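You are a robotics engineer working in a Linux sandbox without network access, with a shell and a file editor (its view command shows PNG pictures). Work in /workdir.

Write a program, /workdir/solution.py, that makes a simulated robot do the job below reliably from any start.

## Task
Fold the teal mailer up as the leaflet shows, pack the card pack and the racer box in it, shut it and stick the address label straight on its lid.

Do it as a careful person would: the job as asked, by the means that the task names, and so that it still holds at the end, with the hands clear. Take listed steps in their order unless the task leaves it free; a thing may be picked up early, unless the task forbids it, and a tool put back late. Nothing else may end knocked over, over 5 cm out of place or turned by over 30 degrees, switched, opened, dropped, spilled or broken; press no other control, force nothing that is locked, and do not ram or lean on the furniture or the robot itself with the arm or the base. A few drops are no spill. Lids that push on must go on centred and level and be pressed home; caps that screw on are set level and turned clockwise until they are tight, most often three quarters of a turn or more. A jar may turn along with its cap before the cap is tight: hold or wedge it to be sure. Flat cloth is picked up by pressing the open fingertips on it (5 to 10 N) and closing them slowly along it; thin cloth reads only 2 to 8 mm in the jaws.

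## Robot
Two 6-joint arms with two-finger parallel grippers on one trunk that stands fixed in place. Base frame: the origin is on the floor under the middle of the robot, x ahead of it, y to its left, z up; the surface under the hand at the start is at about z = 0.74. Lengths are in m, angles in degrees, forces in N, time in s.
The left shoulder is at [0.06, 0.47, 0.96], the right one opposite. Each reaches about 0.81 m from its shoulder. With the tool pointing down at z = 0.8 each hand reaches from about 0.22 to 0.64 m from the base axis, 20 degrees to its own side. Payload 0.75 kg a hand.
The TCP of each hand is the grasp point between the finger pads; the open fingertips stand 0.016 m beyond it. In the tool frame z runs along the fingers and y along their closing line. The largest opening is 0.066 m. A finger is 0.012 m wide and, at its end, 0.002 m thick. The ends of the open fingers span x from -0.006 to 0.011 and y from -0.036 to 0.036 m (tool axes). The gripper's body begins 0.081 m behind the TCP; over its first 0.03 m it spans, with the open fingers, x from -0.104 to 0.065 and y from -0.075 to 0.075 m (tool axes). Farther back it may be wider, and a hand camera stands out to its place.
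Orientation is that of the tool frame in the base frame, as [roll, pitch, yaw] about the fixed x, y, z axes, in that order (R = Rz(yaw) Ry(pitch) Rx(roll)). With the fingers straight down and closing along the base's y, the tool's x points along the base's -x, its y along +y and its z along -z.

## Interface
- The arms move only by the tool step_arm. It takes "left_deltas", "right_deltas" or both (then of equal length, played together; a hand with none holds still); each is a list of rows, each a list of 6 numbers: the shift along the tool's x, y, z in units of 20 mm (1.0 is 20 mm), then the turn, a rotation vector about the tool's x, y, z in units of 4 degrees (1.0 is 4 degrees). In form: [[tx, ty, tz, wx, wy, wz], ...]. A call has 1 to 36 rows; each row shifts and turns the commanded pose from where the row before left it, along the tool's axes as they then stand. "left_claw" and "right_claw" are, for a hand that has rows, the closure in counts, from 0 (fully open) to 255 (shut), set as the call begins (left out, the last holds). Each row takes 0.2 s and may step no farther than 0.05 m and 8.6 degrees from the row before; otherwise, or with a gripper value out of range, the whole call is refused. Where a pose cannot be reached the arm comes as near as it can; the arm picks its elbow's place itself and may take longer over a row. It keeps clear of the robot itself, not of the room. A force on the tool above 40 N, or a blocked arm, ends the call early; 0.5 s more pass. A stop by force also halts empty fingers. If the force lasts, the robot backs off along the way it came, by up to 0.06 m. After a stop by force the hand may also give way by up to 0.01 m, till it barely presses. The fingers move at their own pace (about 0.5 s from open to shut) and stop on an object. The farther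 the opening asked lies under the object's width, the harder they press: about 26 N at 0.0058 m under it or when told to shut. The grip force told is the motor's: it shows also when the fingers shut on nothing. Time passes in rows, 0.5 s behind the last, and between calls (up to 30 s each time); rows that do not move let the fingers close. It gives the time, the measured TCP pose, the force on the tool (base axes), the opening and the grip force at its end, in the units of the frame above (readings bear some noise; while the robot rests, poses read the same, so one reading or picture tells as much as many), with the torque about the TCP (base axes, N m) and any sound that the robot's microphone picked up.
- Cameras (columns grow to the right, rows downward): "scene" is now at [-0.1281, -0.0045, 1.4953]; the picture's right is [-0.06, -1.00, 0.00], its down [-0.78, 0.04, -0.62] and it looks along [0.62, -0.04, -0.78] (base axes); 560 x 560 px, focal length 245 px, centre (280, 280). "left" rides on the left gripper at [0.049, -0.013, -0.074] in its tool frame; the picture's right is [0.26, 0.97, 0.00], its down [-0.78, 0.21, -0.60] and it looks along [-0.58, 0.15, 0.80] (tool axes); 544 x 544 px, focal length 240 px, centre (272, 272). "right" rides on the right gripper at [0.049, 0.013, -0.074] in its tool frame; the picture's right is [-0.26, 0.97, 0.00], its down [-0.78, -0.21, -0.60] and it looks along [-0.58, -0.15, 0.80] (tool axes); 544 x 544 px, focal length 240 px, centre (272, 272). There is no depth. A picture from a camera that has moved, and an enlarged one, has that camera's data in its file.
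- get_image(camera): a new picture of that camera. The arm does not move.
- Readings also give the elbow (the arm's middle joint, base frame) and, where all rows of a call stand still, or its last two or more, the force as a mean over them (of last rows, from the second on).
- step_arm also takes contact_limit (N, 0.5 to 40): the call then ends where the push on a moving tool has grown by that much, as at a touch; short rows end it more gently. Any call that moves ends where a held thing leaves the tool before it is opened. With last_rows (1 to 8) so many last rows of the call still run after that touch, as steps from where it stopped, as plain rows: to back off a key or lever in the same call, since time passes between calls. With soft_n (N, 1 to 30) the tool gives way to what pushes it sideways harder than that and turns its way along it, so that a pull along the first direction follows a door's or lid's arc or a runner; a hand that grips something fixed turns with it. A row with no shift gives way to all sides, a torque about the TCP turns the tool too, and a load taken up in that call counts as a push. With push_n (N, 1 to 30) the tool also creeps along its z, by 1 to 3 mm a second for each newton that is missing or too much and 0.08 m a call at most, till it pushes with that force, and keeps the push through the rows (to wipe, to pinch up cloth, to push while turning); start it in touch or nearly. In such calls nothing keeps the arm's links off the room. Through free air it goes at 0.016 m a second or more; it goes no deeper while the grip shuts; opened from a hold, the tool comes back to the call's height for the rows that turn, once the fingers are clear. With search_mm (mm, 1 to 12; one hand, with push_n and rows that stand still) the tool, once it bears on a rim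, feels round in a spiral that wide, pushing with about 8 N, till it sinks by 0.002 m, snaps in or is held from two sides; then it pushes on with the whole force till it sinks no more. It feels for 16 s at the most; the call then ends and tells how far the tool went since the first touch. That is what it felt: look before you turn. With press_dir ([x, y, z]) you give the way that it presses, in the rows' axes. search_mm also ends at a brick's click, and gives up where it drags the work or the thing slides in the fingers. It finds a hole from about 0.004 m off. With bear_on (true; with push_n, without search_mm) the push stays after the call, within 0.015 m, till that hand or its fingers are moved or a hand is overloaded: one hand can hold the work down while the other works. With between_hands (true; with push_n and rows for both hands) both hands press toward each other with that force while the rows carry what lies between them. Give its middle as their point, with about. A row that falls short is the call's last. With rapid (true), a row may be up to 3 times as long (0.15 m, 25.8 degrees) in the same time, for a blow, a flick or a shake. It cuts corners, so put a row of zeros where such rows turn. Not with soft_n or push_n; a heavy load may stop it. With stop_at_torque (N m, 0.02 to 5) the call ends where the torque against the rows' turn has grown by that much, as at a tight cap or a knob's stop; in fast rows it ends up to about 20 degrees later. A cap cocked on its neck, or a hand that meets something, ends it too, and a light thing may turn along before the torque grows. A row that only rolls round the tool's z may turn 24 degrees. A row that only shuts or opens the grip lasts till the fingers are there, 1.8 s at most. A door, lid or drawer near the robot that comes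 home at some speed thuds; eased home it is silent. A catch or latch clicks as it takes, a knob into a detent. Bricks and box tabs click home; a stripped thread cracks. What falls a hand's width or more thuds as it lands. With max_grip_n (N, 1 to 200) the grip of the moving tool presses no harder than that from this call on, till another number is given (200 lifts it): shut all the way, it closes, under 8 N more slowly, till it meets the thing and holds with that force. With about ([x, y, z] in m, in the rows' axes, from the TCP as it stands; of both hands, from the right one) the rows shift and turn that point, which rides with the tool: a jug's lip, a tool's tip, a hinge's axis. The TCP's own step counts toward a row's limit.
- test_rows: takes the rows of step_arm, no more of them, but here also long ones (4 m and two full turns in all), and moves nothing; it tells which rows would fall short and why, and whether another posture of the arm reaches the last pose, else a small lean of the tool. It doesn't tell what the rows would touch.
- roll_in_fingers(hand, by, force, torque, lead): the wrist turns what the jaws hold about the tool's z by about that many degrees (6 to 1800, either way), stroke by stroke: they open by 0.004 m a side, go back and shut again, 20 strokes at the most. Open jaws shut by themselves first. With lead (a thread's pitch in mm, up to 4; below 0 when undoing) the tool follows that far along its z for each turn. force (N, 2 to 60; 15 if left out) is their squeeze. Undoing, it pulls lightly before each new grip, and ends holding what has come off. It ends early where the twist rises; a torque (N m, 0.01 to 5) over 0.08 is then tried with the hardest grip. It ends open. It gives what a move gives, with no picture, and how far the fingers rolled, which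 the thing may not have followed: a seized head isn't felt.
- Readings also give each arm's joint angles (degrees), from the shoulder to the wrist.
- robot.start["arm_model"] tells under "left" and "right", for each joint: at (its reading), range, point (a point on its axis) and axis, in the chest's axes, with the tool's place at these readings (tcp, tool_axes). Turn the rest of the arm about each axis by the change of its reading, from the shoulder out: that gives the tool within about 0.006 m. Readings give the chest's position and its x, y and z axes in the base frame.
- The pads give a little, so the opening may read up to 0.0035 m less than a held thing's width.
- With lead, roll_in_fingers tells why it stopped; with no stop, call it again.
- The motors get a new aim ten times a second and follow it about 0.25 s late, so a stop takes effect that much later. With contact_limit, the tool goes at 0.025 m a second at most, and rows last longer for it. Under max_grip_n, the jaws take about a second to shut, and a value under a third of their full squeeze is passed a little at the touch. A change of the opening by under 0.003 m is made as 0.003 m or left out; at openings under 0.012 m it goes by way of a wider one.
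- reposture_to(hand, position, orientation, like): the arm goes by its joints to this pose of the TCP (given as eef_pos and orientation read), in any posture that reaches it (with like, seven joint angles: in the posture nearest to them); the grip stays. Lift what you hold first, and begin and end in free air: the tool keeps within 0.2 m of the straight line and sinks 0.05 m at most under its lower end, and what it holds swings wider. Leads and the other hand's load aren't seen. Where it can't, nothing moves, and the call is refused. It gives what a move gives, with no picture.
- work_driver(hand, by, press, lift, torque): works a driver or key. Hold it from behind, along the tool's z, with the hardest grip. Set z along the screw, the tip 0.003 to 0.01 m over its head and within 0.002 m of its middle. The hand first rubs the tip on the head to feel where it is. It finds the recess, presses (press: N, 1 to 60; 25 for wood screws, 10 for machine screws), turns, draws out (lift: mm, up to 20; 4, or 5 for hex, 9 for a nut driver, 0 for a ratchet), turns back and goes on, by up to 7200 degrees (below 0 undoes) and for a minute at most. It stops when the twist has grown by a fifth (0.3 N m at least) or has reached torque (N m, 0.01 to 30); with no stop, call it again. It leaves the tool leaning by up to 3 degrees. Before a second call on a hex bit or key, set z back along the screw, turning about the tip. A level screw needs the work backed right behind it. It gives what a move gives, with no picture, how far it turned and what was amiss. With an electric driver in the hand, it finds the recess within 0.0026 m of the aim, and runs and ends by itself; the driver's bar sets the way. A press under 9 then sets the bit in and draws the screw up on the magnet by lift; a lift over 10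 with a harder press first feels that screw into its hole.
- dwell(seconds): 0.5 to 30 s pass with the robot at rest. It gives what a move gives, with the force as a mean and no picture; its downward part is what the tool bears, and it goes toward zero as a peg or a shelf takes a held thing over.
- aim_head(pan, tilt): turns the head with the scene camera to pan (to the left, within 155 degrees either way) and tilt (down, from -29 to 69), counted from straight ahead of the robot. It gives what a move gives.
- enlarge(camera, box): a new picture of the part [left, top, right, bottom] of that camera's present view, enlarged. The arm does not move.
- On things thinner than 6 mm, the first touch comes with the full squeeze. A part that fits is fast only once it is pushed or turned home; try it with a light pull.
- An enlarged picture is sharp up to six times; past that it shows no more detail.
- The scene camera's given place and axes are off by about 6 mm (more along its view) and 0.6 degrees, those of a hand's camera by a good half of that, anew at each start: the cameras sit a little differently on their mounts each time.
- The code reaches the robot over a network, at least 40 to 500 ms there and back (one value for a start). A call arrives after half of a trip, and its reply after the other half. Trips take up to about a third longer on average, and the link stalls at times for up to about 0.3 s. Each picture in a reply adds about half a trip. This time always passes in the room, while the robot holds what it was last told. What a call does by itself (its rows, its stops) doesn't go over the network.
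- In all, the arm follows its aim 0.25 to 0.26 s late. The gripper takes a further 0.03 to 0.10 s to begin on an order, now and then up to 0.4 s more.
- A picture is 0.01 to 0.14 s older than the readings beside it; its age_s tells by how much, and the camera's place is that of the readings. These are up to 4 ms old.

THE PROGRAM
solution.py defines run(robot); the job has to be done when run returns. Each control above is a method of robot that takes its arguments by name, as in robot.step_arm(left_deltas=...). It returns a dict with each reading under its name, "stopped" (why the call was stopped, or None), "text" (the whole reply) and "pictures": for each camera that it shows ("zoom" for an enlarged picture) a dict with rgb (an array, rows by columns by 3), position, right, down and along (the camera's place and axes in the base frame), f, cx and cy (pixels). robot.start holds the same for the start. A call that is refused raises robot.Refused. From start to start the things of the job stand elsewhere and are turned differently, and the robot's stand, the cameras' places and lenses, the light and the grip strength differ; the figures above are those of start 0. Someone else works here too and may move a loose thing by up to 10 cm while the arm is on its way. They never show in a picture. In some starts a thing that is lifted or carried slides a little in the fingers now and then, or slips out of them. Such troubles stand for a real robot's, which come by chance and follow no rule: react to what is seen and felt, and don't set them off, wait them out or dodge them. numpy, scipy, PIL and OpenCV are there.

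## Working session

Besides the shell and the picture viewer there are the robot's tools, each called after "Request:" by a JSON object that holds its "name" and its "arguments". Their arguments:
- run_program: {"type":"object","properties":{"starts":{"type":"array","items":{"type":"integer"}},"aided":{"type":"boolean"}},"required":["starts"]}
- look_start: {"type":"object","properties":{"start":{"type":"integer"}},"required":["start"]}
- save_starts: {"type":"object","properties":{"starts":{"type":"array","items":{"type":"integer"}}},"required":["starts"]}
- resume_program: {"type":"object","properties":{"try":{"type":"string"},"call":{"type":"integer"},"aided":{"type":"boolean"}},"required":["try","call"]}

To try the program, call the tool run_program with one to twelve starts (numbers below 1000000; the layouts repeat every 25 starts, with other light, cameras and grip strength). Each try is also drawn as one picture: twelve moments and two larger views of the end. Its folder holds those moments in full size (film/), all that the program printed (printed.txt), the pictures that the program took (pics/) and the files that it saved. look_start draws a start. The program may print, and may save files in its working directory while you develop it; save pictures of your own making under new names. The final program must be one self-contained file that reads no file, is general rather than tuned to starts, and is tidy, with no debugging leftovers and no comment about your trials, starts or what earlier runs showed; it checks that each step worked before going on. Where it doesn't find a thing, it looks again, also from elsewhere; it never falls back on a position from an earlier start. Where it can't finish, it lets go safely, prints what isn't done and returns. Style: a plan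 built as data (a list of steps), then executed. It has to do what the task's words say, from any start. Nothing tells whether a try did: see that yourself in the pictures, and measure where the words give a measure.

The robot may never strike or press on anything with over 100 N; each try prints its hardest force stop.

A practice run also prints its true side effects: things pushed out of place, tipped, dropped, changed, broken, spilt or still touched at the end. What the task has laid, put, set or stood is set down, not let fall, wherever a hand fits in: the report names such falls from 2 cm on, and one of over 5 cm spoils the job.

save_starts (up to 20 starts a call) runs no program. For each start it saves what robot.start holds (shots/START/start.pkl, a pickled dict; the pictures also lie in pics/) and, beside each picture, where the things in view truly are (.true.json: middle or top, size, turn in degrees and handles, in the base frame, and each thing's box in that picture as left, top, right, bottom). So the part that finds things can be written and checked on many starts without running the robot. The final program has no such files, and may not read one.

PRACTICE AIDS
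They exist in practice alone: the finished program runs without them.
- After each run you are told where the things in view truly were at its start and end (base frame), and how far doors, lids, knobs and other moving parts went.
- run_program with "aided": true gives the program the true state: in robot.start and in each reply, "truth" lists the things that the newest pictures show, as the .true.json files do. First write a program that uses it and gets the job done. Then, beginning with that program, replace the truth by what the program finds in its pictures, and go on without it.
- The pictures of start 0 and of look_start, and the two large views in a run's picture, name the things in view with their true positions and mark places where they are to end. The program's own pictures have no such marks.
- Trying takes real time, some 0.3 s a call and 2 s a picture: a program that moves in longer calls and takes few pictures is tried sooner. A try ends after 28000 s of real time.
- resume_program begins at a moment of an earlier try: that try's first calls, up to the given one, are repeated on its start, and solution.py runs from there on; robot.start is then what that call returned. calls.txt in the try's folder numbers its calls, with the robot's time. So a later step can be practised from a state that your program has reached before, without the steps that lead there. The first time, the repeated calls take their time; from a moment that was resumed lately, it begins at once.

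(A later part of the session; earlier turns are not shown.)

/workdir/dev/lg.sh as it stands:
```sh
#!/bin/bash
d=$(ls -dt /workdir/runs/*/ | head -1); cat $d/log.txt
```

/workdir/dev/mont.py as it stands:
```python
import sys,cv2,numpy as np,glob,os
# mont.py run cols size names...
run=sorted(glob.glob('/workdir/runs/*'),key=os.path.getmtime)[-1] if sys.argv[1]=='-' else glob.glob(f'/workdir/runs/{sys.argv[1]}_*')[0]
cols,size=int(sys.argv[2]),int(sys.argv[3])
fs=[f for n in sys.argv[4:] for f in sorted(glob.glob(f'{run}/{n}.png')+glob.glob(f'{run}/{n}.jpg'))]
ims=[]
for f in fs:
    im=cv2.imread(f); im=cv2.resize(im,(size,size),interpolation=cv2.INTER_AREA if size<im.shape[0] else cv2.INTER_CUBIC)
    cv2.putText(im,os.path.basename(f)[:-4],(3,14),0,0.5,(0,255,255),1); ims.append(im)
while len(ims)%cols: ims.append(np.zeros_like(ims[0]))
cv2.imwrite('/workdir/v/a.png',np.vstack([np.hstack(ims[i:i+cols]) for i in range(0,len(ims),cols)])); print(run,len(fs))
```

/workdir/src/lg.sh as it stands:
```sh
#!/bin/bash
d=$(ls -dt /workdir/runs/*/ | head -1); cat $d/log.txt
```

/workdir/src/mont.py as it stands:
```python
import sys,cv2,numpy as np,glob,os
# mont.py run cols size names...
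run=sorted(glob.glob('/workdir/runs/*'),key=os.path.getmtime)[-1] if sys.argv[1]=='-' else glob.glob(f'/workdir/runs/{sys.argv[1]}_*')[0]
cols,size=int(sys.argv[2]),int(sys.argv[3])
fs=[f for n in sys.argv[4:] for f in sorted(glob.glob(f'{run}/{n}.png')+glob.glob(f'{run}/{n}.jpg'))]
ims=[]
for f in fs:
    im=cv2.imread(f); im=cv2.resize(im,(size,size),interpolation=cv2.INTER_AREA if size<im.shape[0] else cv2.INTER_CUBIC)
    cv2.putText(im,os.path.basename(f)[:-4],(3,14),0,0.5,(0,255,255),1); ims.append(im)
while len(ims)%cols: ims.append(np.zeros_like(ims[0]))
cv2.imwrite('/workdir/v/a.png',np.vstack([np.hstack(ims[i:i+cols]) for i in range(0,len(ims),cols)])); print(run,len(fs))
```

```bash
cd /workdir/src; ./lg.sh | cut -c1-160 | grep -v "^s0[2-7]"
```

```text
s00 lbe=6 bw=62 at [394.   0.  -4.] tip [102.7 106.7  21.6] F [-9.  4.  5.] w 43.7
thumb 7 [ 7.93 -3.7   5.43] lbe=-38 bw=147 rbe=-19
thumb 9 [ 6.43 -2.87  3.17] lbe=-39 bw=149 rbe=-27
thumb 11 [ 5.71 -2.9   2.03] lbe=-40 bw=150 rbe=-34
thumb 13 [ 5.47 -3.11  1.12] lbe=-41 bw=152 rbe=-39
thumb 15 [ 5.07 -2.92  0.72] lbe=-42 bw=152 rbe=-43
s01 lbe=-43 bw=153 rbe=-47 at [393.  -1.  -5.] tip [102.5 -27.6  -2.1] F [ 7.  6. 25.] w 0.0
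look [389.   4. -10.] bw=91? lbe=5? rbe=-25 
== checkpoint b2 call 145 t 298.0
look [416.  -2. -14.] bw=87? lbe=5? rbe=-25 
== checkpoint d3 call 162 t 321.6
look [416.  -1. -14.] bw=87? lfe=55 lbe=5? rbe=-25 
== checkpoint h2 call 186 t 366.7
s08 lfe=55 lbe=5 bw=87 at [416.  -1. -14.] tip [-102.2  113.3   26.5] F [-6.  5.  5.] w 43.7
thumb 7 [-6.13  3.05 -0.01] lfe=-40 fw=148 lbe=5 rfe=-21 bw=86
s09 lfe=-41 fw=151 lbe=5 rfe=-38 bw=85 rbe=-25 at [428.   0. -14.] tip [-99.2 -27.7   0. ] F [-5. -7. 11.] w 0.0
look [427.   0.  -8.] fw=90? bw=85? lfe=4 lbe=5? rfe=-19 rbe=-25 
== checkpoint f2 call 210 t 426.3
s10 lfe=58 fw=90 rfe=-19 lbe=5 bw=85 at [427.   0.  -8.] tip [-71.8 131.8  -2.9] F [-8.  4.  3.] w 0.0
s11 lfe=149 fw=90 rfe=-19 lbe=5 bw=85 at [427.   0.  -8.] tip [-72.4 132.8  -5. ] F [10. -6. -7.] w 0.0
s12 lfe=83 fw=90 rfe=-19 lbe=5 bw=85 at [427.   0.  -8.] tip [-71.2 133.4  -8.3] F [11. -6. -8.] w 0.0
s13 lbe=55 fw=90 rfe=-19 lfe=83 bw=85 at [427.   0.  -8.] tip [ 73.  131.2  -4.3] F [12. -2. -8.] w 0.0
s14 lbe=153 fw=90 rfe=-19 lfe=83 bw=81 at [427.   0.  -8.] tip [ 69.9 133.3  -5.4] F [-8.  6.  6.] w 0.0
s15 lbe=86 lfe=83 fw=90 rfe=-19 bw=81 at [427.   0.  -8.] tip [ 68.  134.8  -9.8] F [-7.  2.  3.] w 0.0
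look [427.   0.  -8.] fw=90? bw=81? lfe=83 lbe=86? rfe=-19 rbe=-25 
== checkpoint e1 call 241 t 483.4
s16 lw=2 fw=92 rfe=-19 lbe=86 bw=92 rbe=-25 at [424.  -3.  -8.] tip [ 50.3 116.  134. ] F [17. -7. -3.] w 0.0
s17 fw=90 rfe=-19 bw=92 rbe=-25 lfe=83 at [424.  -3.  -8.] tip [108.6 165.8 177.4] F [ 2. -2. -6.] w 0.0
s18 liw=9 lwt=10 fw=90 rfe=-19 low=9 lbe=86 lfe=83 bw=92 at [424.  -5.  -8.] tip [  2.3 227.1  -2.1] F [ 1.  3. -6.] w 66.1
s19 fw=90 rfe=-19 lbe=86 lfe=83 bw=92 rbe=-25 at [424.  -5.  -8.] tip [  1.5 238.9   0.7] F [ 1. -1.  4.] w 65.7
s20 liw=15 fw=90 rfe=-19 lwt=27 low=6 lbe=86 lfe=83 bw=92 at [425.  -7.  -9.] tip [ -0.8 228.2  -0. ] F [ 0.  4. -5.] w 66.1
s21 lwt=7 fw=90 rfe=-19 lfe=83 lbe=86 bw=92 rbe=-25 at [425.  -7.  -9.] tip [ -3.9 239.5  -9.2] F [ 2. -1.  4.] w 65.7
s22 fw=90 rfe=-19 lwt=7 bw=92 rbe=-25 at [425.  -7.  -9.] tip [  0.6 226.8  -2.8] F [-5.  2.  4.] w 0.0
s23 liw=9 fw=90 rfe=-19 lwt=21 low=58 lbe=87 lfe=87 bw=90 at [425.  -8. -10.] tip [  1.8 210.3  -1.6] F [ 4. -0. -5.] w 0.0
== checkpoint up call 271 t 540.3
s24 lwt=76 liw=14 low=89 lbe=90 lfe=90 fw=90 rfe=-19 bw=89 at [425.  -8.  -9.] tip [  6.3 197.1  -2. ] F [ 3. -2.  6.] w 66.1
s25 lwt=100 low=90 liw=20 lbe=90 lfe=90 fw=90 rfe=-19 bw=89 at [425.  -8.  -9.] tip [  6.  198.   -1.2] F [ 1. -2.  7.] w 56.2
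s26 low=90 lwt=99 liw=42 lfe=90 lbe=90 fw=90 rfe=-19 bw=89 at [425.  -7.  -9.] tip [  4.8 203.3  -1.4] F [-4.  6.  4.] w 44.5
s27 low=90 liw=58 lwt=99 lfe=90 lbe=90 fw=90 rfe=-19 bw=89 at [424.  -7.  -9.] tip [ 0.5 98.4 22.2] F [-5.  7.  4.] w 30.4
s28 liw=68 low=89 lwt=95 lfe=90 lbe=90 fw=91 rfe=-19 bw=89 at [423.  -5.  -8.] tip [-0.  94.5 25. ] F [-6.  6.  4.] w 22.0
STOP 284 stopped in row 4 (left hand): the held thing left the tool; the commanded pose is now the measured one
trouble {'left': (array([ 55.,  40.,  93., -48.,  33.,  84.]), (np.float64(8.512383918687567), np.float64(0.3843567601593989)))}
s29 liw=108 low=90 lwt=70 lfe=90 lbe=90 fw=90 rfe=-19 bw=89 at [424.  -6.  -8.] tip [ 1.2 95.  27.3] F [ 4. -8. -9.] w 10.6
s30 liw=108 low=90 lwt=72 lfe=90 lbe=90 fw=91 rfe=-19 bw=88 at [425.  -6.  -9.] tip [-0.2 94.4 27.9] F [  6. -11.  -3.] w 8.4
s31 liw=102 low=90 lwt=77 lfe=90 lbe=90 fw=90 rfe=-19 bw=88 at [424.  -6.  -9.] tip [  0.9 102.5  28. ] F [-2.  3.  0.] w 24.3
look [435.   4.  -9.] fw=85? bw=88? lfe=90 lbe=90? low=90 lwt=79 liw=100? rfe=-19 rbe=-25 
== checkpoint s1 call 306 t 585.9
s32 lwt=79 lfe=90 rfe=-19 low=90 rbe=-25 at [435.   4.  -9.] tip [ -20.  -284.8  235.4] F [ 5.  2. -3.] w 29.6
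```

```bash
cd /workdir/src; tail -24 ../runs/058*/calls.txt | tr '\n' ';'; cat ../runs/058*/printed.txt | head; python3 mont.py - 4 375 s28 s30 s31 s32
```

```text
284 560.0 s step_arm;285 561.7 s step_arm;286 561.9 s enlarge;287 563.8 s step_arm;288 564.0 s enlarge;289 566.7 s step_arm;290 566.9 s enlarge;291 568.1 s step_arm;292 570.4 s step_arm;293 572.8 s step_arm;294 574.7 s reposture_to;295 575.8 s step_arm;296 576.9 s step_arm;297 578.6 s step_arm;298 580.5 s step_arm;299 585.9 s step_arm;300 586.1 s enlarge;301 586.5 s get_image;302 586.8 s get_image;303 587.1 s enlarge;304 587.4 s enlarge;305 587.7 s enlarge;306 588.0 s enlarge;307 588.4 s enlarge;/workdir/runs/058_start13 4
```

View /workdir/v/a.png

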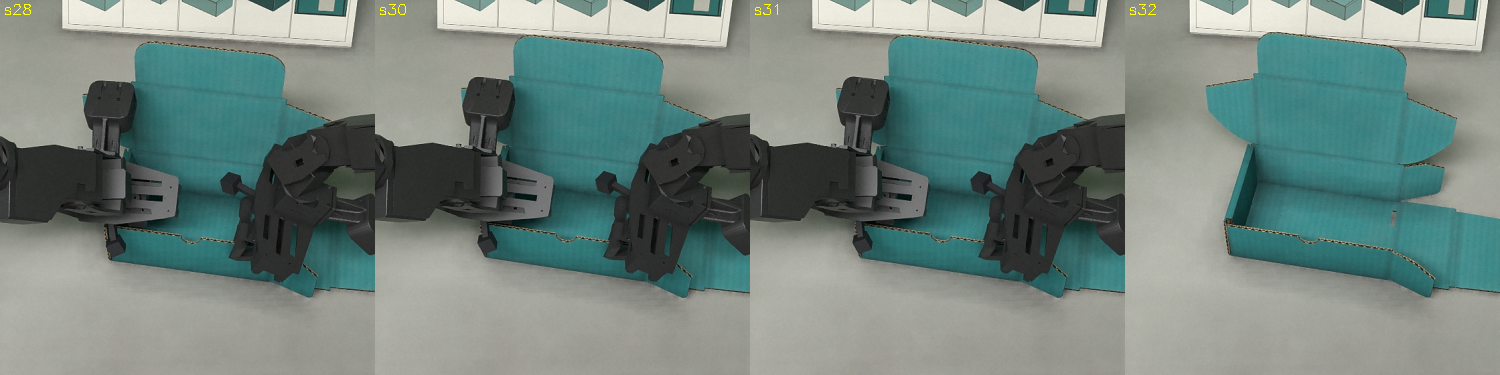

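```bash
cd /workdir; ls; ls src; ls runs | tail -20; wc -l src/*.py
```

```text
__pycache__
dev
pics
runs
shots
solution.py
src
start0
tmp1.py
tmp2.py
v
d0_dev.py
dry.py
lg.sh
lib.py
mk.py
mont.py
o1.py
o2.py
o3.py
o4.py
o5.py
o6.py
o7.py
o8.py
o9.py
s1_core.py
s2_model.py
s3_cal.py
s4_job.py
x1.py
x2.py
x3.py
x4.py
x5.py
x6.py
x7.py
x8.py
xb.py
xr.py
039_start13
040_start13
041_start13
042_start13
043_start13
044_start13
045_start13
046_start13
047_start13
048_start13
049_start13
050_start13
051_start13
052_start13
053_start13
054_start13
055_start13
056_start13
057_start13
058_start13
   86 src/d0_dev.py
    6 src/dry.py
  115 src/lib.py
   10 src/mk.py
   11 src/mont.py
   21 src/o1.py
   12 src/o2.py
   15 src/o3.py
   12 src/o4.py
    9 src/o5.py
    9 src/o6.py
   23 src/o7.py
   21 src/o8.py
   13 src/o9.py
  389 src/s1_core.py
  197 src/s2_model.py
   96 src/s3_cal.py
  303 src/s4_job.py
   12 src/x1.py
   19 src/x2.py
    3 src/x3.py
   16 src/x4.py
   11 src/x5.py
    4 src/x6.py
   11 src/x7.py
   17 src/x8.py
   37 src/xb.py
    6 src/xr.py
 1484 total
```

```bash
cd /workdir/src; cat s1_core.py
```

```text
"""Fold the teal mailer, pack it, shut it and label it.

Lengths are in mm and angles in degrees unless a name says otherwise. The mailer's own frame has its
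origin under the middle of its floor, X towards the lid, Y to the left and Z up.
"""
import cv2
import numpy as np
from scipy.ndimage import map_coordinates
from scipy.optimize import least_squares
from scipy.spatial.transform import Rotation

TABLE = 740.0
HANDS = ('left', 'right')
SIDE = {'left': 1, 'right': -1}
OTHER = {'left': 'right', 'right': 'left'}
EX, EY, EZ = np.eye(3)
inv = np.linalg.inv
norm = np.linalg.norm


class Setback(Exception):
    """A step went wrong in a way that another attempt may mend."""


class Slip(Setback):
    """What was between the fingers has left them."""


# ---------------------------------------------------------------- geometry

def vec(*values):
    return np.array(values, float)


def sin(degrees):
    return np.sin(np.radians(degrees))


def cos(degrees):
    return np.cos(np.radians(degrees))


def wrap(degrees, period=360):
    return (degrees + period / 2) % period - period / 2


def unit(v):
    return np.asarray(v, float) / norm(v)


def spin(rotvec):
    """Rotation matrix of a rotation vector in radians."""
    return cv2.Rodrigues(np.asarray(rotvec, float))[0]


def rotvec_of(rotation):
    return Rotation.from_matrix(rotation[:3, :3]).as_rotvec()


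def turn(axis, degrees):
    return spin(unit(axis) * np.radians(degrees))


def pose(rotation=np.eye(3), place=(0, 0, 0)):
    result = np.eye(4)
    result[:3, :3], result[:3, 3] = rotation, place
    return result


def shift(x=0.0, y=0.0, z=0.0):
    return pose(place=(x, y, z))


def nudge(six):
    """Pose of a shift in mm followed by a rotation vector in degrees."""
    return pose(spin(np.radians(six[3:])), six[:3])


def about(point, axis, degrees):
    rotation = turn(axis, degrees)
    return pose(rotation, point - rotation @ point)


def on_table(x, y, yaw, z=0.0):
    return pose(turn(EZ, yaw), (x, y, TABLE + z))


def yaw_of(frame):
    return np.degrees(np.arctan2(frame[1, 0], frame[0, 0]))


def carry(frame, points):
    return np.asarray(points, float) @ frame[:3, :3].T + frame[:3, 3]


def gap(a, b):
    """Distance and angle between two poses."""
    return norm(a[:3, 3] - b[:3, 3]), np.degrees(norm(rotvec_of(a[:3, :3].T @ b[:3, :3])))


def between(a, b, share):
    rotation = a[:3, :3] @ spin(share * rotvec_of(a[:3, :3].T @ b[:3, :3]))
    return pose(rotation, a[:3, 3] + share * (b[:3, 3] - a[:3, 3]))


def pieces(a, b, stride, twist):
    distance, angle = gap(a, b)
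    return max(1, int(np.ceil(max(distance / stride, angle / twist) - 1e-6)))


def attitude(lean_x, lean_y, camera):
    """Tool axes of a hand that leans towards X and Y by these angles, its camera on the side of this bearing."""
    z = -unit([np.tan(np.radians(lean_x)), np.tan(np.radians(lean_y)), 1])
    y = unit(np.cross(z, [cos(camera), sin(camera), 0]))
    return np.column_stack([np.cross(y, z), y, z])


# ---------------------------------------------------------------- arms

TIP = shift(3.7, 0, 16)            # the point between the ends of the fingers, in the tool frame
OPEN = 66.0


class Arm:
    """One arm: its kinematics, the errors found in them, and the lag that friction gives its joints."""

    JOINTS = [0, 1, 3, 4, 5, 6]
    STIFFNESS = vec(110, 190, 170, 30, 60, 15) * 1000
    SAG = vec(0, 2.35, 1.3, 6, 3, 0)              # degrees for each metre that the hand's weight hangs out
    PLAY = vec(0.17, 0.01, -0.03, 0.15, 0.17, 0.19)
    EASY = np.radians([45, 15, 80, 0, 70, 0])

    def __init__(self, name, start):
        model = {key: np.array(value, float) for key, value in start['arm_model'][name].items()
                 if key in ('at', 'range', 'point', 'axis', 'tcp', 'tool_axes')}
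        chest = vec(*start['chest position'])
        self.name = name
        self.zero = np.radians(model['at'][self.JOINTS])
        self.limits = np.radians(model['range'][self.JOINTS])
        self.points = (model['point'][self.JOINTS] + chest) * 1000
        self.axes = np.array([unit(axis) for axis in model['axis'][self.JOINTS]])
        self.tool = pose(Rotation.from_matrix(model['tool_axes'].T).as_matrix(), (model['tcp'] + chest) * 1000)
        self.base, self.offsets = np.eye(4), np.zeros(6)
        self.extra_sag, self.extra_play = np.zeros(6), np.zeros(6)
        self.read(start)
        self.mount = inv(self.told) @ Picture(start['pictures'][name]).camera
        self.restart()

    def chain(self, q):
        """Tool pose and Jacobian at these joint angles."""
        frame, axes, points = np.eye(4), [], []
        for axis, point, angle in zip(self.axes, self.points, q - self.zero):
            axes.append(frame[:3, :3] @ axis)
            points.append(carry(frame, point))
            rotation = spin(axis * angle)
            frame = frame @ pose(rotation, point - rotation @ point)
        frame = frame @ self.tool
        return frame, np.vstack([np.cross(axes, frame[:3, 3] - np.array(points)).T, np.transpose(axes)])

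    def solve(self, target, q):
        """Joint angles near q that give this tool pose, and what they miss it by."""
        weights = vec(1, 1, 1, 200, 200, 200)
        for _ in range(60):
            frame, jacobian = self.chain(q)
            error = np.r_[target[:3, 3] - frame[:3, 3], rotvec_of(target @ inv(frame))] * weights
            if norm(error) < 0.01:
                break
            jacobian = jacobian * weights[:, None]
            step = jacobian.T @ np.linalg.solve(jacobian @ jacobian.T + 10 * np.eye(6), error)
            q = q + step / max(1, np.abs(step).max() / 0.3)
        return q, norm(error)

    def true_tool(self, q):
        return self.base @ self.chain(q + self.offsets)[0]

    @property
    def tip(self):
        return self.true_tool(self.q) @ TIP

    @property
    def flipped(self):
        return self.q[4] < 0

    def joints_for(self, tip, near=None, flipped=False):
        """Motor angles that bring the fingertips to this pose: near the given ones, or with the wrist bent this way."""
        q, miss = self.solve(inv(self.base) @ tip @ inv(TIP), self.EASY if near is None else near + self.offsets)
        if near is None:
            q = wrap(q, 2 * np.pi)
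            if (q[4] < 0) != flipped:
                q = self.solve(inv(self.base) @ tip @ inv(TIP),
                               wrap(q * vec(1, 1, 1, 1, -1, 1) + vec(0, 0, 0, np.pi, 0, np.pi), 2 * np.pi))[0]
        q = q - self.offsets
        if miss > 1 or np.minimum(q - self.limits[:, 0], self.limits[:, 1] - q).min() < np.radians(1):
            raise Setback(f'the {self.name} hand cannot reach {tip[:3, 3].round()}')
        return q

    def reaches(self, *path, flipped=False):
        q = None
        try:
            for tip in path:
                q = self.joints_for(tip, q, flipped)
        except Setback:
            return False
        return True

    def read(self, reply):
        reading = {key[len(self.name) + 1:]: value for key, value in reply.items() if key.startswith(self.name + '_')}
        rotation = Rotation.from_euler('xyz', reading['orientation'], degrees=True).as_matrix()
        self.told = pose(rotation, vec(*reading['eef_pos']) * 1000)
        self.q = self.solve(self.told, np.radians(reading['joint angles'])[self.JOINTS])[0]
        self.force = vec(*reading.get('mean force', reading['force']))
        self.width = reading['width'] * 1000

    def restart(self, command=None):
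        """Take the present place as the goal, as the robot does after a stop."""
        self.command = self.told if command is None else command
        self.aim = self.solve(self.command, self.q)[0]
        self.goal, self.synced = self.tip, command is not None

    def lag(self, q):
        """By how much the joints hang under their aims, and by how much more friction holds them back."""
        frame, jacobian = self.chain(q)
        lever = (jacobian[2] - 120 * np.cross(jacobian[3:].T, frame[:3, 2])[:, 2]) / 1000
        return (np.radians(self.SAG * lever) + self.extra_sag,
                np.radians(self.PLAY + 1.6 * np.abs(lever)) + self.extra_play)

    def aims_along(self, path, force):
        """Motor aims that lead the fingertips along the path in spite of friction, pushing with this force."""
        sag, play = self.lag(self.q)
        drag = np.clip((self.aim - self.q - sag) / play, -1, 1)
        q, aims, self.run = self.q, [], np.zeros(6)
        for tip in path:
            step = self.joints_for(tip, q) - q
            q = q + step
            self.run = np.where(step * self.run < 0, step, self.run + step)
            drag = np.clip(drag + step / np.radians(0.04), -1, 1)
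            sag, play = self.lag(q)
            push = force(tip) if callable(force) else force
            aims.append(q + sag + play * drag + self.chain(q)[1][:3].T @ push / self.STIFFNESS)
        return aims

    def learn_lag(self):
        """After a move through free air, note by how much each joint has stayed behind its aim."""
        sag, play = self.lag(self.q)
        way = np.sign(self.run) * (np.abs(self.run) > np.radians(0.08))
        surprise = np.clip(self.aim - self.q - sag - play * way, -0.01, 0.01) * np.abs(way)
        self.extra_sag += 0.4 * surprise
        self.extra_play = np.clip(self.extra_play + 0.06 * surprise * way, -0.001, 0.004)


class Rig:
    """Both arms and the cameras, moved by true fingertip poses."""

    def __init__(self, robot):
        self.robot = robot
        self.arm = {hand: Arm(hand, robot.start) for hand in HANDS}
        self.heard = ''

    def call(self, control, **arguments):
        try:
            reply = getattr(self.robot, control)(**arguments)
        except self.robot.Refused as refusal:
            raise Setback(f'{control} was refused: {refusal}')
        if 'left_eef_pos' in reply:
            for arm in self.arm.values():
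                arm.read(reply)
        self.heard += ' '.join(line for line in reply['text'].splitlines() if 'click' in line)
        return reply

    @staticmethod
    def in_step(starts, goals, stride, twist):
        """Cut the hands' ways through their goals into equally many short pieces."""
        ways = {hand: [starts[hand]] for hand in goals}
        for i in range(max(map(len, goals.values()))):
            ends = {hand: (ways[hand][-1], goals[hand][min(i, len(goals[hand]) - 1)]) for hand in goals}
            count = max(pieces(*pair, stride, twist) for pair in ends.values())
            for hand, pair in ends.items():
                ways[hand] += [between(*pair, (k + 1) / count) for k in range(count)]
        return ways

    def move(self, goals, stride=25.0, width=None, force=None, free=False, rest=1, carrying=False, **options):
        """Lead the fingertips straight through their goals, a stride in each fifth of a second.

        goals, width and force are given by hand; free says that the move ends in free air. Unless something is
        being carried, the move goes on when card slips out of the fingers.
        """
        goals = {hand: goal if isinstance(goal, list) else [goal] for hand, goal in goals.items()}
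        ways = self.in_step({hand: self.arm[hand].goal for hand in goals}, goals, stride, 6.5)
        aims = {hand: self.arm[hand].aims_along(way[1:], (force or {}).get(hand, np.zeros(3)))
                for hand, way in ways.items()}
        commands = self.in_step({hand: self.arm[hand].command for hand in goals},
                                {hand: [self.arm[hand].chain(q)[0] for q in aims[hand]] for hand in goals}, 49, 8.4)
        try:
            self.play({hand: way + way[-1:] * rest for hand, way in commands.items()}, width or {}, options)
        except Slip:
            if carrying:
                raise
            reached = np.argmin([sum(sum(gap(way[i], self.arm[hand].tip)) for hand, way in ways.items())
                                 for i in range(max(map(len, ways.values())) - 1)])
            return self.move({hand: way[reached + 1:] for hand, way in ways.items()}, stride, width, force, free, rest,
                             **options)
        for hand in goals:
            arm = self.arm[hand]
            arm.command, arm.aim, arm.goal = commands[hand][-1], aims[hand][-1], ways[hand][-1]
            if free and arm.synced:
                arm.learn_lag()

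    def play(self, commands, width, options):
        rows = {}
        for hand, way in commands.items():
            steps = [inv(a) @ b for a, b in zip(way, way[1:])]
            rows[hand] = [np.r_[step[:3, 3] / 20, np.degrees(rotvec_of(step)) / 4].tolist() for step in steps]
        claws = {f'{hand}_claw': int(round(255 * (1 - opening / OPEN))) for hand, opening in width.items()}
        for first in range(0, max(map(len, rows.values())), 36):
            deltas = {f'{hand}_deltas': rows[hand][first:first + 36] for hand in rows}
            reply = self.call('step_arm', **deltas, **claws, **options)
            trouble = reply['stopped'] or next((key for key in reply if 'out of reach' in key), None)
            if trouble:
                note('trouble', {hand: (np.degrees(self.arm[hand].q).round(), gap(self.arm[hand].told, commands[hand][min(first + 36, len(commands[hand]) - 1)])) for hand in rows})  # dev
                for hand in rows:
                    self.arm[hand].restart()
                raise (Slip if 'held thing' in trouble else Setback)(f'a move was stopped: {trouble}')

    def grip(self, hand, width, rest=4, **options):
        self.play({hand: [self.arm[hand].command] * (rest + 1)}, {hand: width}, options)

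    def settle(self, *hands, within=0.7):
        for _ in range(3):
            late = {hand: self.arm[hand].goal for hand in hands
                    if gap(self.arm[hand].tip, self.arm[hand].goal)[0] > within}
            if not late:
                break
            self.move(late, free=True)

    def travel(self, goals, width=None):
        """Take the hands through free air to these poses, turning them the way that their joints allow."""
        ends = {hand: (self.arm[hand].q, self.arm[hand].joints_for(goal, flipped=self.arm[hand].flipped))
                for hand, goal in goals.items()}
        count = max(int(np.degrees(np.abs(b - a).max()) / 6) + 1 for a, b in ends.values())
        ways = {}
        for hand, (a, b) in ends.items():
            arm, ways[hand] = self.arm[hand], []
            for share in np.linspace(0, 1, count + 1)[1:]:
                place = between(arm.goal, goals[hand], share)[:3, 3]
                ways[hand].append(pose((arm.true_tool(a + share * (b - a)) @ TIP)[:3, :3], place))
        self.move(ways, stride=35, width=width, free=True)

    def anchor(self, hand, tip, flipped=False):
        """Go to a pose in free air by its absolute place, after which the robot's aim is known exactly."""
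        arm = self.arm[hand]
        q = arm.joints_for(tip, flipped=flipped)
        tool = arm.chain(q)[0]
        self.call('reposture_to', hand=hand, position=(tool[:3, 3] / 1000).tolist(),
                  orientation=Rotation.from_matrix(tool[:3, :3]).as_euler('xyz', degrees=True).tolist(),
                  like=np.insert(np.degrees(q), 2, 0).tolist())
        arm.restart(tool)

    def picture(self, camera):
        picture = Picture(self.call('get_image', camera=camera)['pictures'][camera])
        if camera in HANDS:
            arm = self.arm[camera]
            picture.q, picture.camera = arm.q, arm.true_tool(arm.q) @ arm.mount
        return picture


class Picture:
    """A picture with the pose and lens of its camera."""

    def __init__(self, data):
        self.rgb = np.asarray(data['rgb'], np.float32)
        self.focal, self.centre = data['f'], vec(data['cx'], data['cy'])
        axes = np.column_stack([data['right'], data['down'], data['along']])
        self.camera = pose(Rotation.from_matrix(axes).as_matrix(), vec(*data['position']) * 1000)
        red, green, blue = cv2.GaussianBlur(self.rgb, (0, 0), 0.6).transpose(2, 0, 1)
        self.light = green
        self.teal = (np.minimum(green, 1.3 * blue) + np.minimum(blue, 1.3 * green)) / 2 - red
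        self.tint = (np.minimum(green, blue) - red) / (np.maximum(green, blue) + 15)

    def pixels(self, points, camera=None):
        local = carry(inv(self.camera if camera is None else camera), points)
        return local[..., :2] / np.maximum(local[..., 2:], 1.0) * self.focal + self.centre

    def rays(self, pixels):
        flat = (np.asarray(pixels) - self.centre) / self.focal
        return np.concatenate([flat, np.ones_like(flat[..., :1])], -1) @ self.camera[:3, :3].T

    @staticmethod
    def sample(layer, pixels, outside=np.nan):
        return map_coordinates(layer, [pixels[..., 1] - 0.5, pixels[..., 0] - 0.5], order=1, cval=outside)
```

```bash
cd /workdir/src; cat s4_job.py
```

```text
# ---------------------------------------------------------------- the job

def park_pose(hand):
    side = SIDE[hand]
    return pose(attitude(0, 25 * side, 180 * side), (370, 290 * side, TABLE + 220))


def finger(axes, place, outward, width=OPEN):
    """Pose of a hand whose finger on the outward side ends at this place."""
    return pose(axes, place) @ shift(0, -np.sign(axes[:, 1] @ outward) * width / 2, 0)


def on_panel(mailer, panel, point, bearing, rise, camera):
    """Pose of a hand with its fingertips on both sides of a point of a panel.

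    Seen on the flat blank, the hand lies towards this bearing and rises from the card by this angle, with its
    camera to the left (1) or the right (-1) of the bearing.
    """
    frame = mailer.frames()[list(PANELS).index(panel)]
    return frame @ pose(turn(EZ, bearing) @ turn(EY, -rise) @ np.column_stack([camera * EY, -camera * EZ, -EX]), point)


def raised(tip, height):
    return shift(z=height) @ tip


def at_level(tip, level):
    return raised(tip, TABLE + level - tip[2, 3])


def drawn_back(tip, distance):
    return tip @ shift(z=-distance)


def grounded(tip, level, width=0.0):
    """This pose, lifted or lowered till the lowest corner of its fingertips is at this level over the table."""
    low = tip[2, 3] - 5.2 * abs(tip[2, 0]) - (width / 2 + 1) * abs(tip[2, 1])
    return raised(tip, TABLE + level - low)


def through(keys, steps=3):
    """Rows of numbers that lead evenly through the given rows, the first one left out."""
    keys = np.array(keys, float)
    return [a + (b - a) * share for a, b in zip(keys, keys[1:]) for share in np.linspace(0, 1, steps + 1)[1:]]


class Job:
    def __init__(self, robot):
        self.rig = Rig(robot)
        self.mailer = None

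    def axes(self, lean_x, lean_y, camera):
        """Tool axes given in the mailer's frame."""
        return self.mailer.frame[:3, :3] @ attitude(lean_x, lean_y, camera)

    def park(self, *hands):
        for hand in hands:
            arm = self.rig.arm[hand]
            if arm.flipped or not arm.synced:
                self.rig.move({hand: pose(arm.goal[:3, :3], park_pose(hand)[:3, 3])}, stride=35)
                self.rig.anchor(hand, park_pose(hand))
        self.rig.travel({hand: park_pose(hand) for hand in hands})

    def leave(self, *hands, back=130):
        """Lift the hands off what they touch, draw them back and park them."""
        lifted = {hand: raised(self.rig.arm[hand].goal, 8) for hand in hands}
        self.rig.move({hand: [tip, drawn_back(tip, back)] for hand, tip in lifted.items()})
        self.park(*hands)

    def press(self, hand, tip, newtons, width=0.0):
        """Set the fingertips down from just above and press."""
        self.rig.move({hand: raised(tip, 5)}, free=True, width={hand: width})
        self.rig.settle(hand)
        self.rig.move({hand: tip}, stride=3, force={hand: -newtons * EZ})

    def hold_down(self, hand, point, axes, width=0.0):
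        """Pin the card to the table at this point of the mailer's frame."""
        tip = grounded(pose(axes, carry(self.mailer.frame, (*point, 0))), CARD, width)
        self.rig.travel({hand: drawn_back(tip, 130)}, {hand: width})
        self.rig.move({hand: drawn_back(tip, 30)}, free=True)
        self.press(hand, tip, 10, width)

    def drag(self, target):
        rig, start = self.rig, self.mailer
        hand = 'left' if start.place[1] + target.place[1] > 0 else 'right'
        grip = pose(attitude(0, 0, 180 * SIDE[hand]), (30, 0, CARD))
        if start.angles['back wall'] > 30:
            grip = grounded(start.frame @ pose(attitude(-28, 0, 180), (-22, 15 * SIDE[hand], 0)), CARD, OPEN)
            grip = inv(start.frame) @ grip
        way = [Mailer(*(start.place + share * (target.place - start.place))).frame @ grip for share in np.linspace(0, 1, 9)]
        rig.travel({hand: drawn_back(way[0], 130)}, {hand: OPEN})
        self.press(hand, way[0], 5, OPEN)
        rig.move({hand: way[1:]}, stride=10, force={hand: -5 * EZ})
        behind = (way[-1] - rig.arm[hand].tip)[:2, 3]
        rig.move({hand: shift(*np.clip(behind, -15, 15)) @ way[-1]}, stride=5, force={hand: -5 * EZ})
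        rig.move({hand: way[-1]})
        self.leave(hand)
        self.mailer = start.changed(target.place - start.place)

    def pry(self, hand, creases, panel, point, outward, camera, tops, lean=0.0, above=60):
        """Raise a flap that lies on the table: press a finger against its edge and lift, a little more each time.

        The flap springs back to a little above the table, so the next bite gets under it. The hand ends there.
        """
        rig, flat = self.rig, self.mailer.changed(angles=dict.fromkeys(creases, 0))
        way = flat.frame[:3, :3] @ outward
        axes = self.axes(*(6 * outward[:2] + (lean, 0)), camera)

        def at(angle, beyond=0.0):
            spot = flat.changed(angles=dict.fromkeys(creases, angle / len(creases))).spot(panel, point + beyond * outward)
            return raised(finger(axes, spot, way), -0.5 + 5.2 * abs(axes[2, 0]))

        rig.travel({hand: raised(at(0, 5), above)}, {hand: OPEN})
        rig.move({hand: raised(at(0, 5), 6)}, free=True)
        rig.settle(hand)
        rig.move({hand: at(0, 5)}, stride=4, force={hand: -2.5 * EZ})
        for top in tops:
            rig.move({hand: at(0)}, stride=3, force={hand: -5 * way - 2.5 * EZ}, rest=2)
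            rig.move({hand: [at(top * share) for share in (0.33, 0.67, 1)]}, stride=6, force={hand: -5 * way})
            self.say(hand, panel, way)  # dev
            rig.move({hand: [at(0.8 * top, 7), at(0.4 * top, 7), raised(at(0, 5), 3), at(0, 5)]}, stride=10)
            self.say(hand, panel, way)  # dev

    def sweep(self, hand, panel, creases, keys, outward, width=OPEN, **options):
        """Lead a fingertip along with a folding panel.

        Each key holds the angles of the creases, the fingertip's place on the flat blank and the hand's attitude.
        """
        way = []
        for key in through(keys[:1] + keys)[2:]:
            spot = self.mailer.changed(angles=dict(zip(creases, key))).spot(panel, key[-6:-3])
            way.append(finger(self.axes(*key[-3:]), spot, self.mailer.frame[:3, :3] @ outward, width))
        self.rig.move({hand: way}, width={hand: width}, **{'stride': 12} | options)
        self.say(hand, panel, self.mailer.frame[:3, :3] @ outward)  # dev


# ---------------------------------------------------------------- folding

def raise_handle(job, end):
    """Stand the left ear of a wall up, to serve as a handle."""
    ear, x = f'left {end} ear', 92 * END[end]
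    if end == 'back':
        job.hold_down('right', (-15, 30), job.axes(0, -30, -90))
    else:
        job.hold_down('right', (-25, -22), job.axes(-13, -28, 95))
    job.pry('left', [ear], ear, vec(x, 142.5, 0), EY, 180, (22, 40))
    job.sweep('left', ear, [ear], [(angle, x, reach, under, 0, lean, 180) for angle, reach, under, lean in (
        (0, 138, 1, 6), (20, 136, -12, 6), (40, 136, -8, 10), (70, 134, -1, 20), (112, 134, -1, 18))], EY, rest=2)
    job.sweep('left', ear, [ear], [(90, x, 138, -1, 0, 22, 180), (60, x, 160, -8, 0, 25, 180)], EY, stride=18)
    job.leave('left', 'right', back=100)


def crease_wall(job, end, angle, seconds):
    """Pinch the left ear of a wall and fold the wall well over by it. The ear is bent so that the hand clears the table."""
    rig, wall, ear, way = job.rig, f'{end} wall', f'left {end} ear', END[end]

    def bent(angle):
        bend = np.interp(angle, (0, 20, 35, 45, 60, 75, 110, 130, 145, 165), (45, 40, 29, 22, 11, 0, -3, -14, -30, -48))
        return job.mailer.changed(angles={wall: angle, ear: bend})

    def grip(angle, back=0.0):
        point = (way * (102 + back * (0.3 + 0.5 * sin(angle))), 109 + back, CARD / 2)
        return on_panel(bent(angle), ear, point, 90 - 18 * way, 0, way)

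    def thumb(angle):
        return pose(job.axes(8 if end == 'back' else -34, -10, -180), bent(angle).spot(wall, (way * 112, -25, -2)))

    now, after = job.mailer.angles[wall], np.clip(angle - 65, 60, 100)
    aside = shift(*(job.mailer.spot(ear, (way * 102, 125, 0)) - bent(now).spot(ear, (way * 102, 125, 0))))
    rig.anchor('left', grip(now, 120), True)
    rig.move({'left': aside @ grip(now, 50)}, width={'left': 44}, free=True)
    rig.move({'left': aside @ grip(now)}, stride=15, free=True)
    job.say('left', ear, EZ)  # dev
    rig.move({'left': grip(now)}, width={'left': 0}, rest=4)
    rig.move({'left': [grip(between) for between in np.linspace(now, min(angle, 135), 16)[1:]]}, stride=10)
    if angle > 135:
        rig.travel({'right': drawn_back(thumb(135), 90)}, {'right': 0})
        rig.move({'right': thumb(128)}, free=True)
        down = np.linspace(135, angle, 6)
        rig.move({'left': list(map(grip, down)), 'right': list(map(thumb, down))}, stride=6, force={'right': -5 * EZ})
        for newtons in range(7, 20, 2):
            note('thumb', newtons, (rig.arm['right'].tip - thumb(angle))[:3, 3], rig.robot.angles() if rig.robot else '')  # dev
            if (rig.arm['right'].tip - thumb(angle))[2, 3] < 1:
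                break
            rig.move({'right': thumb(angle)}, force={'right': -newtons * EZ})
    rig.call('dwell', seconds=seconds)
    job.say('right', wall, EZ)  # dev
    if angle > 135:
        rig.move({'left': list(map(grip, down[::-1])), 'right': list(map(thumb, down[::-1]))}, stride=10)
        job.leave('right', back=90)
    rig.move({'left': [grip(between) for between in np.linspace(min(angle, 135), after, 6)[1:]]}, stride=15)
    rig.grip('left', 40)
    rig.move({'left': [grip(after, 50), raised(grip(after, 100), 60)]})
    job.park('left')


def hold_box(job, hand):
    """Pinch the front wall and press it on the table."""
    rig, side = job.rig, SIDE[hand]
    upright = job.mailer.changed(angles={'front wall': 90})
    tip = pose(job.axes(0, 22 * side, -90 * side), upright.spot('front wall', (-94, 48 * side, CARD / 2)))
    rig.travel({hand: drawn_back(tip, 90)}, {hand: 40})
    rig.move({hand: tip}, stride=15, free=True)
    rig.grip(hand, 0)
    rig.move({hand: tip}, force={hand: -12 * EZ})


def let_go(job, hand):
    job.rig.move({hand: job.rig.arm[hand].goal})
    job.rig.grip(hand, 30)
    job.leave(hand, back=80)


def fold_ears(job, hand, angles):
    """Push the ears on one side in, each as far as given. The push is low, so that it hardly tilts the walls."""
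    side = SIDE[hand]
    hold_box(job, OTHER[hand])
    for end, top in angles.items():
        ear = f'{hand} {end} ear'
        now = job.mailer.angles[ear]

        def key(angle, under=4.0):
            leans = ((8, 49), (-24, 55)) if end == 'back' else ((-6, 38), (5, 46))
            lean = [np.interp(angle, (0, 145), row) for row in np.transpose(leans)]
            return angle, 73 * END[end], 132 * side, -under, lean[0], lean[1] * side, (190 if end == 'back' else 205) * side

        start = pose(job.axes(*key(now)[-3:]), job.mailer.spot(ear, key(now, 18)[1:4]))
        job.rig.travel({hand: drawn_back(start, 70)}, {hand: 0})
        job.sweep(hand, ear, [ear], [key(now, 18), *map(key, np.linspace(now, 60, 3))], EY, 0)
        job.sweep(hand, ear, [ear], list(map(key, np.linspace(60, top, 4))), EY, 0, rest=10)
        job.sweep(hand, ear, [ear], [key(top), key(100), key(85, 10)], EY, 0, stride=18)
        job.rig.move({hand: drawn_back(job.rig.arm[hand].goal, 80)}, free=True)
        job.mailer = job.mailer.changed(angles={ear: 90})
    job.park(hand)
    let_go(job, OTHER[hand])


def right_back_wall(job, hand):
    """Tip the back wall inwards by a wing, till its ears stand on the floor."""
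    side = SIDE[hand]
    axes = job.axes(10, 45 * side, 180 * side)
    behind = pose(axes, job.mailer.spot(f'{hand} wing', (190, 112 * side, -18)))
    job.rig.travel({hand: drawn_back(behind, 70)}, {hand: 0})
    job.rig.move({hand: [behind, pose(axes, carry(job.mailer.frame, (46, 112 * side, 135)))]}, stride=12, rest=4)
    job.say(hand, 'floor', EZ)  # dev
    job.rig.move({hand: [behind, drawn_back(behind, 70)]}, stride=12)
    job.say(hand, 'floor', EZ)  # dev


def side_attitude(lean, side):
    """Leans and camera bearing of a hand at a side wall. The steeper it stands, the more it leans away from the lid."""
    return np.interp(lean, (0, 15, 28, 38, 47), (-33, -30, -18, -5, 0)), side * lean, 180 * side


def push_side(job, hand, width, *keys, **options):
    """Each key: three crease angles, the inner fingertip's reach along and gap to the inner wall, the hand's lean."""
    side, creases = SIDE[hand], [f'{hand} {part}' for part in SIDE_PARTS]
    keys = [(*angles, 4, side * (165 + reach), -under, *side_attitude(lean, side)) for *angles, reach, under, lean in keys]
    job.sweep(hand, creases[2], creases, keys, -side * EY, width, **options)


def lift_side(job, hand):
    """Get under the side flap and push it up."""
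    rig, side, creases = job.rig, SIDE[hand], [f'{hand} {part}' for part in SIDE_PARTS]
    hold_box(job, OTHER[hand])
    right_back_wall(job, hand)
    job.pry(hand, creases[1:], creases[2], vec(0, 228.7 * side, 0), side * EY, 180 * side, (36, 56))
    rig.move({hand: shift(*(45 * side * job.mailer.frame[:3, 1] + 12 * EZ)) @ rig.arm[hand].goal})
    push_side(job, hand, 0, (0, 0, 0, 90, -14, 40), (0, 0, 0, 80, -7, 47), (0, 0, 0, 55, -6, 47))
    push_side(job, hand, 0, (0, 18, 0, 54, 12, 47), (4, 26, 8, 47, 3, 50), (25, 24, 12, 45, 3, 52), (60, 22, 16, 44, 3, 50))


def roll_side(job, hand):
    """Push the side flap over with the inner finger, and close the fingers on the doubled wall."""
    rig, side = job.rig, SIDE[hand]
    inward = -side * job.mailer.frame[:3, 1]
    rig.move({hand: shift(*(-OPEN / 2 * cos(50) * inward - OPEN / 2 * sin(50) * EZ)) @ rig.arm[hand].goal})
    rig.grip(hand, OPEN)
    push_side(job, hand, OPEN, (60, 22, 16, 44, 3, 50), (86, 22, 16, 44, 1, 42), (86, 42, 24, 44, 0, 32),
              (86, 62, 34, 44, 0, 24), stride=7)
    push_side(job, hand, 56, (86, 62, 34, 44, 0, 24), (88, 76, 46, 44, 0, 17), stride=6)
    push_side(job, hand, 44, (88, 76, 46, 44, 0, 17), (90, 82, 58, 44, 0, 11), stride=6)

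    def astride(width, lean, level):
        return pose(job.axes(*side_attitude(lean, side)), carry(job.mailer.frame, (4, side * (94.7 - width / 2), level)))

    for width, lean in ((30, 8), (18, 3), (12, 0)):
        rig.move({hand: astride(width, lean, 28)}, stride=4, width={hand: width}, force={hand: inward - 3 * EZ}, rest=3)
        job.say(hand, 'floor', side * EY)  # dev
    rig.grip(hand, 0)
    job.say(hand, 'floor', side * EY)  # dev
    rig.grip(hand, 24)
    job.say(hand, 'floor', side * EY)  # dev
    rig.move({hand: astride(36, 0, 32)}, width={hand: OPEN})
    job.leave(hand)
    let_go(job, OTHER[hand])


SIDE_PARTS = ('outer wall', 'wall top', 'inner wall')
END = {'back': 1, 'front': -1}
WORKPLACE = vec(415, 0, -12)
```

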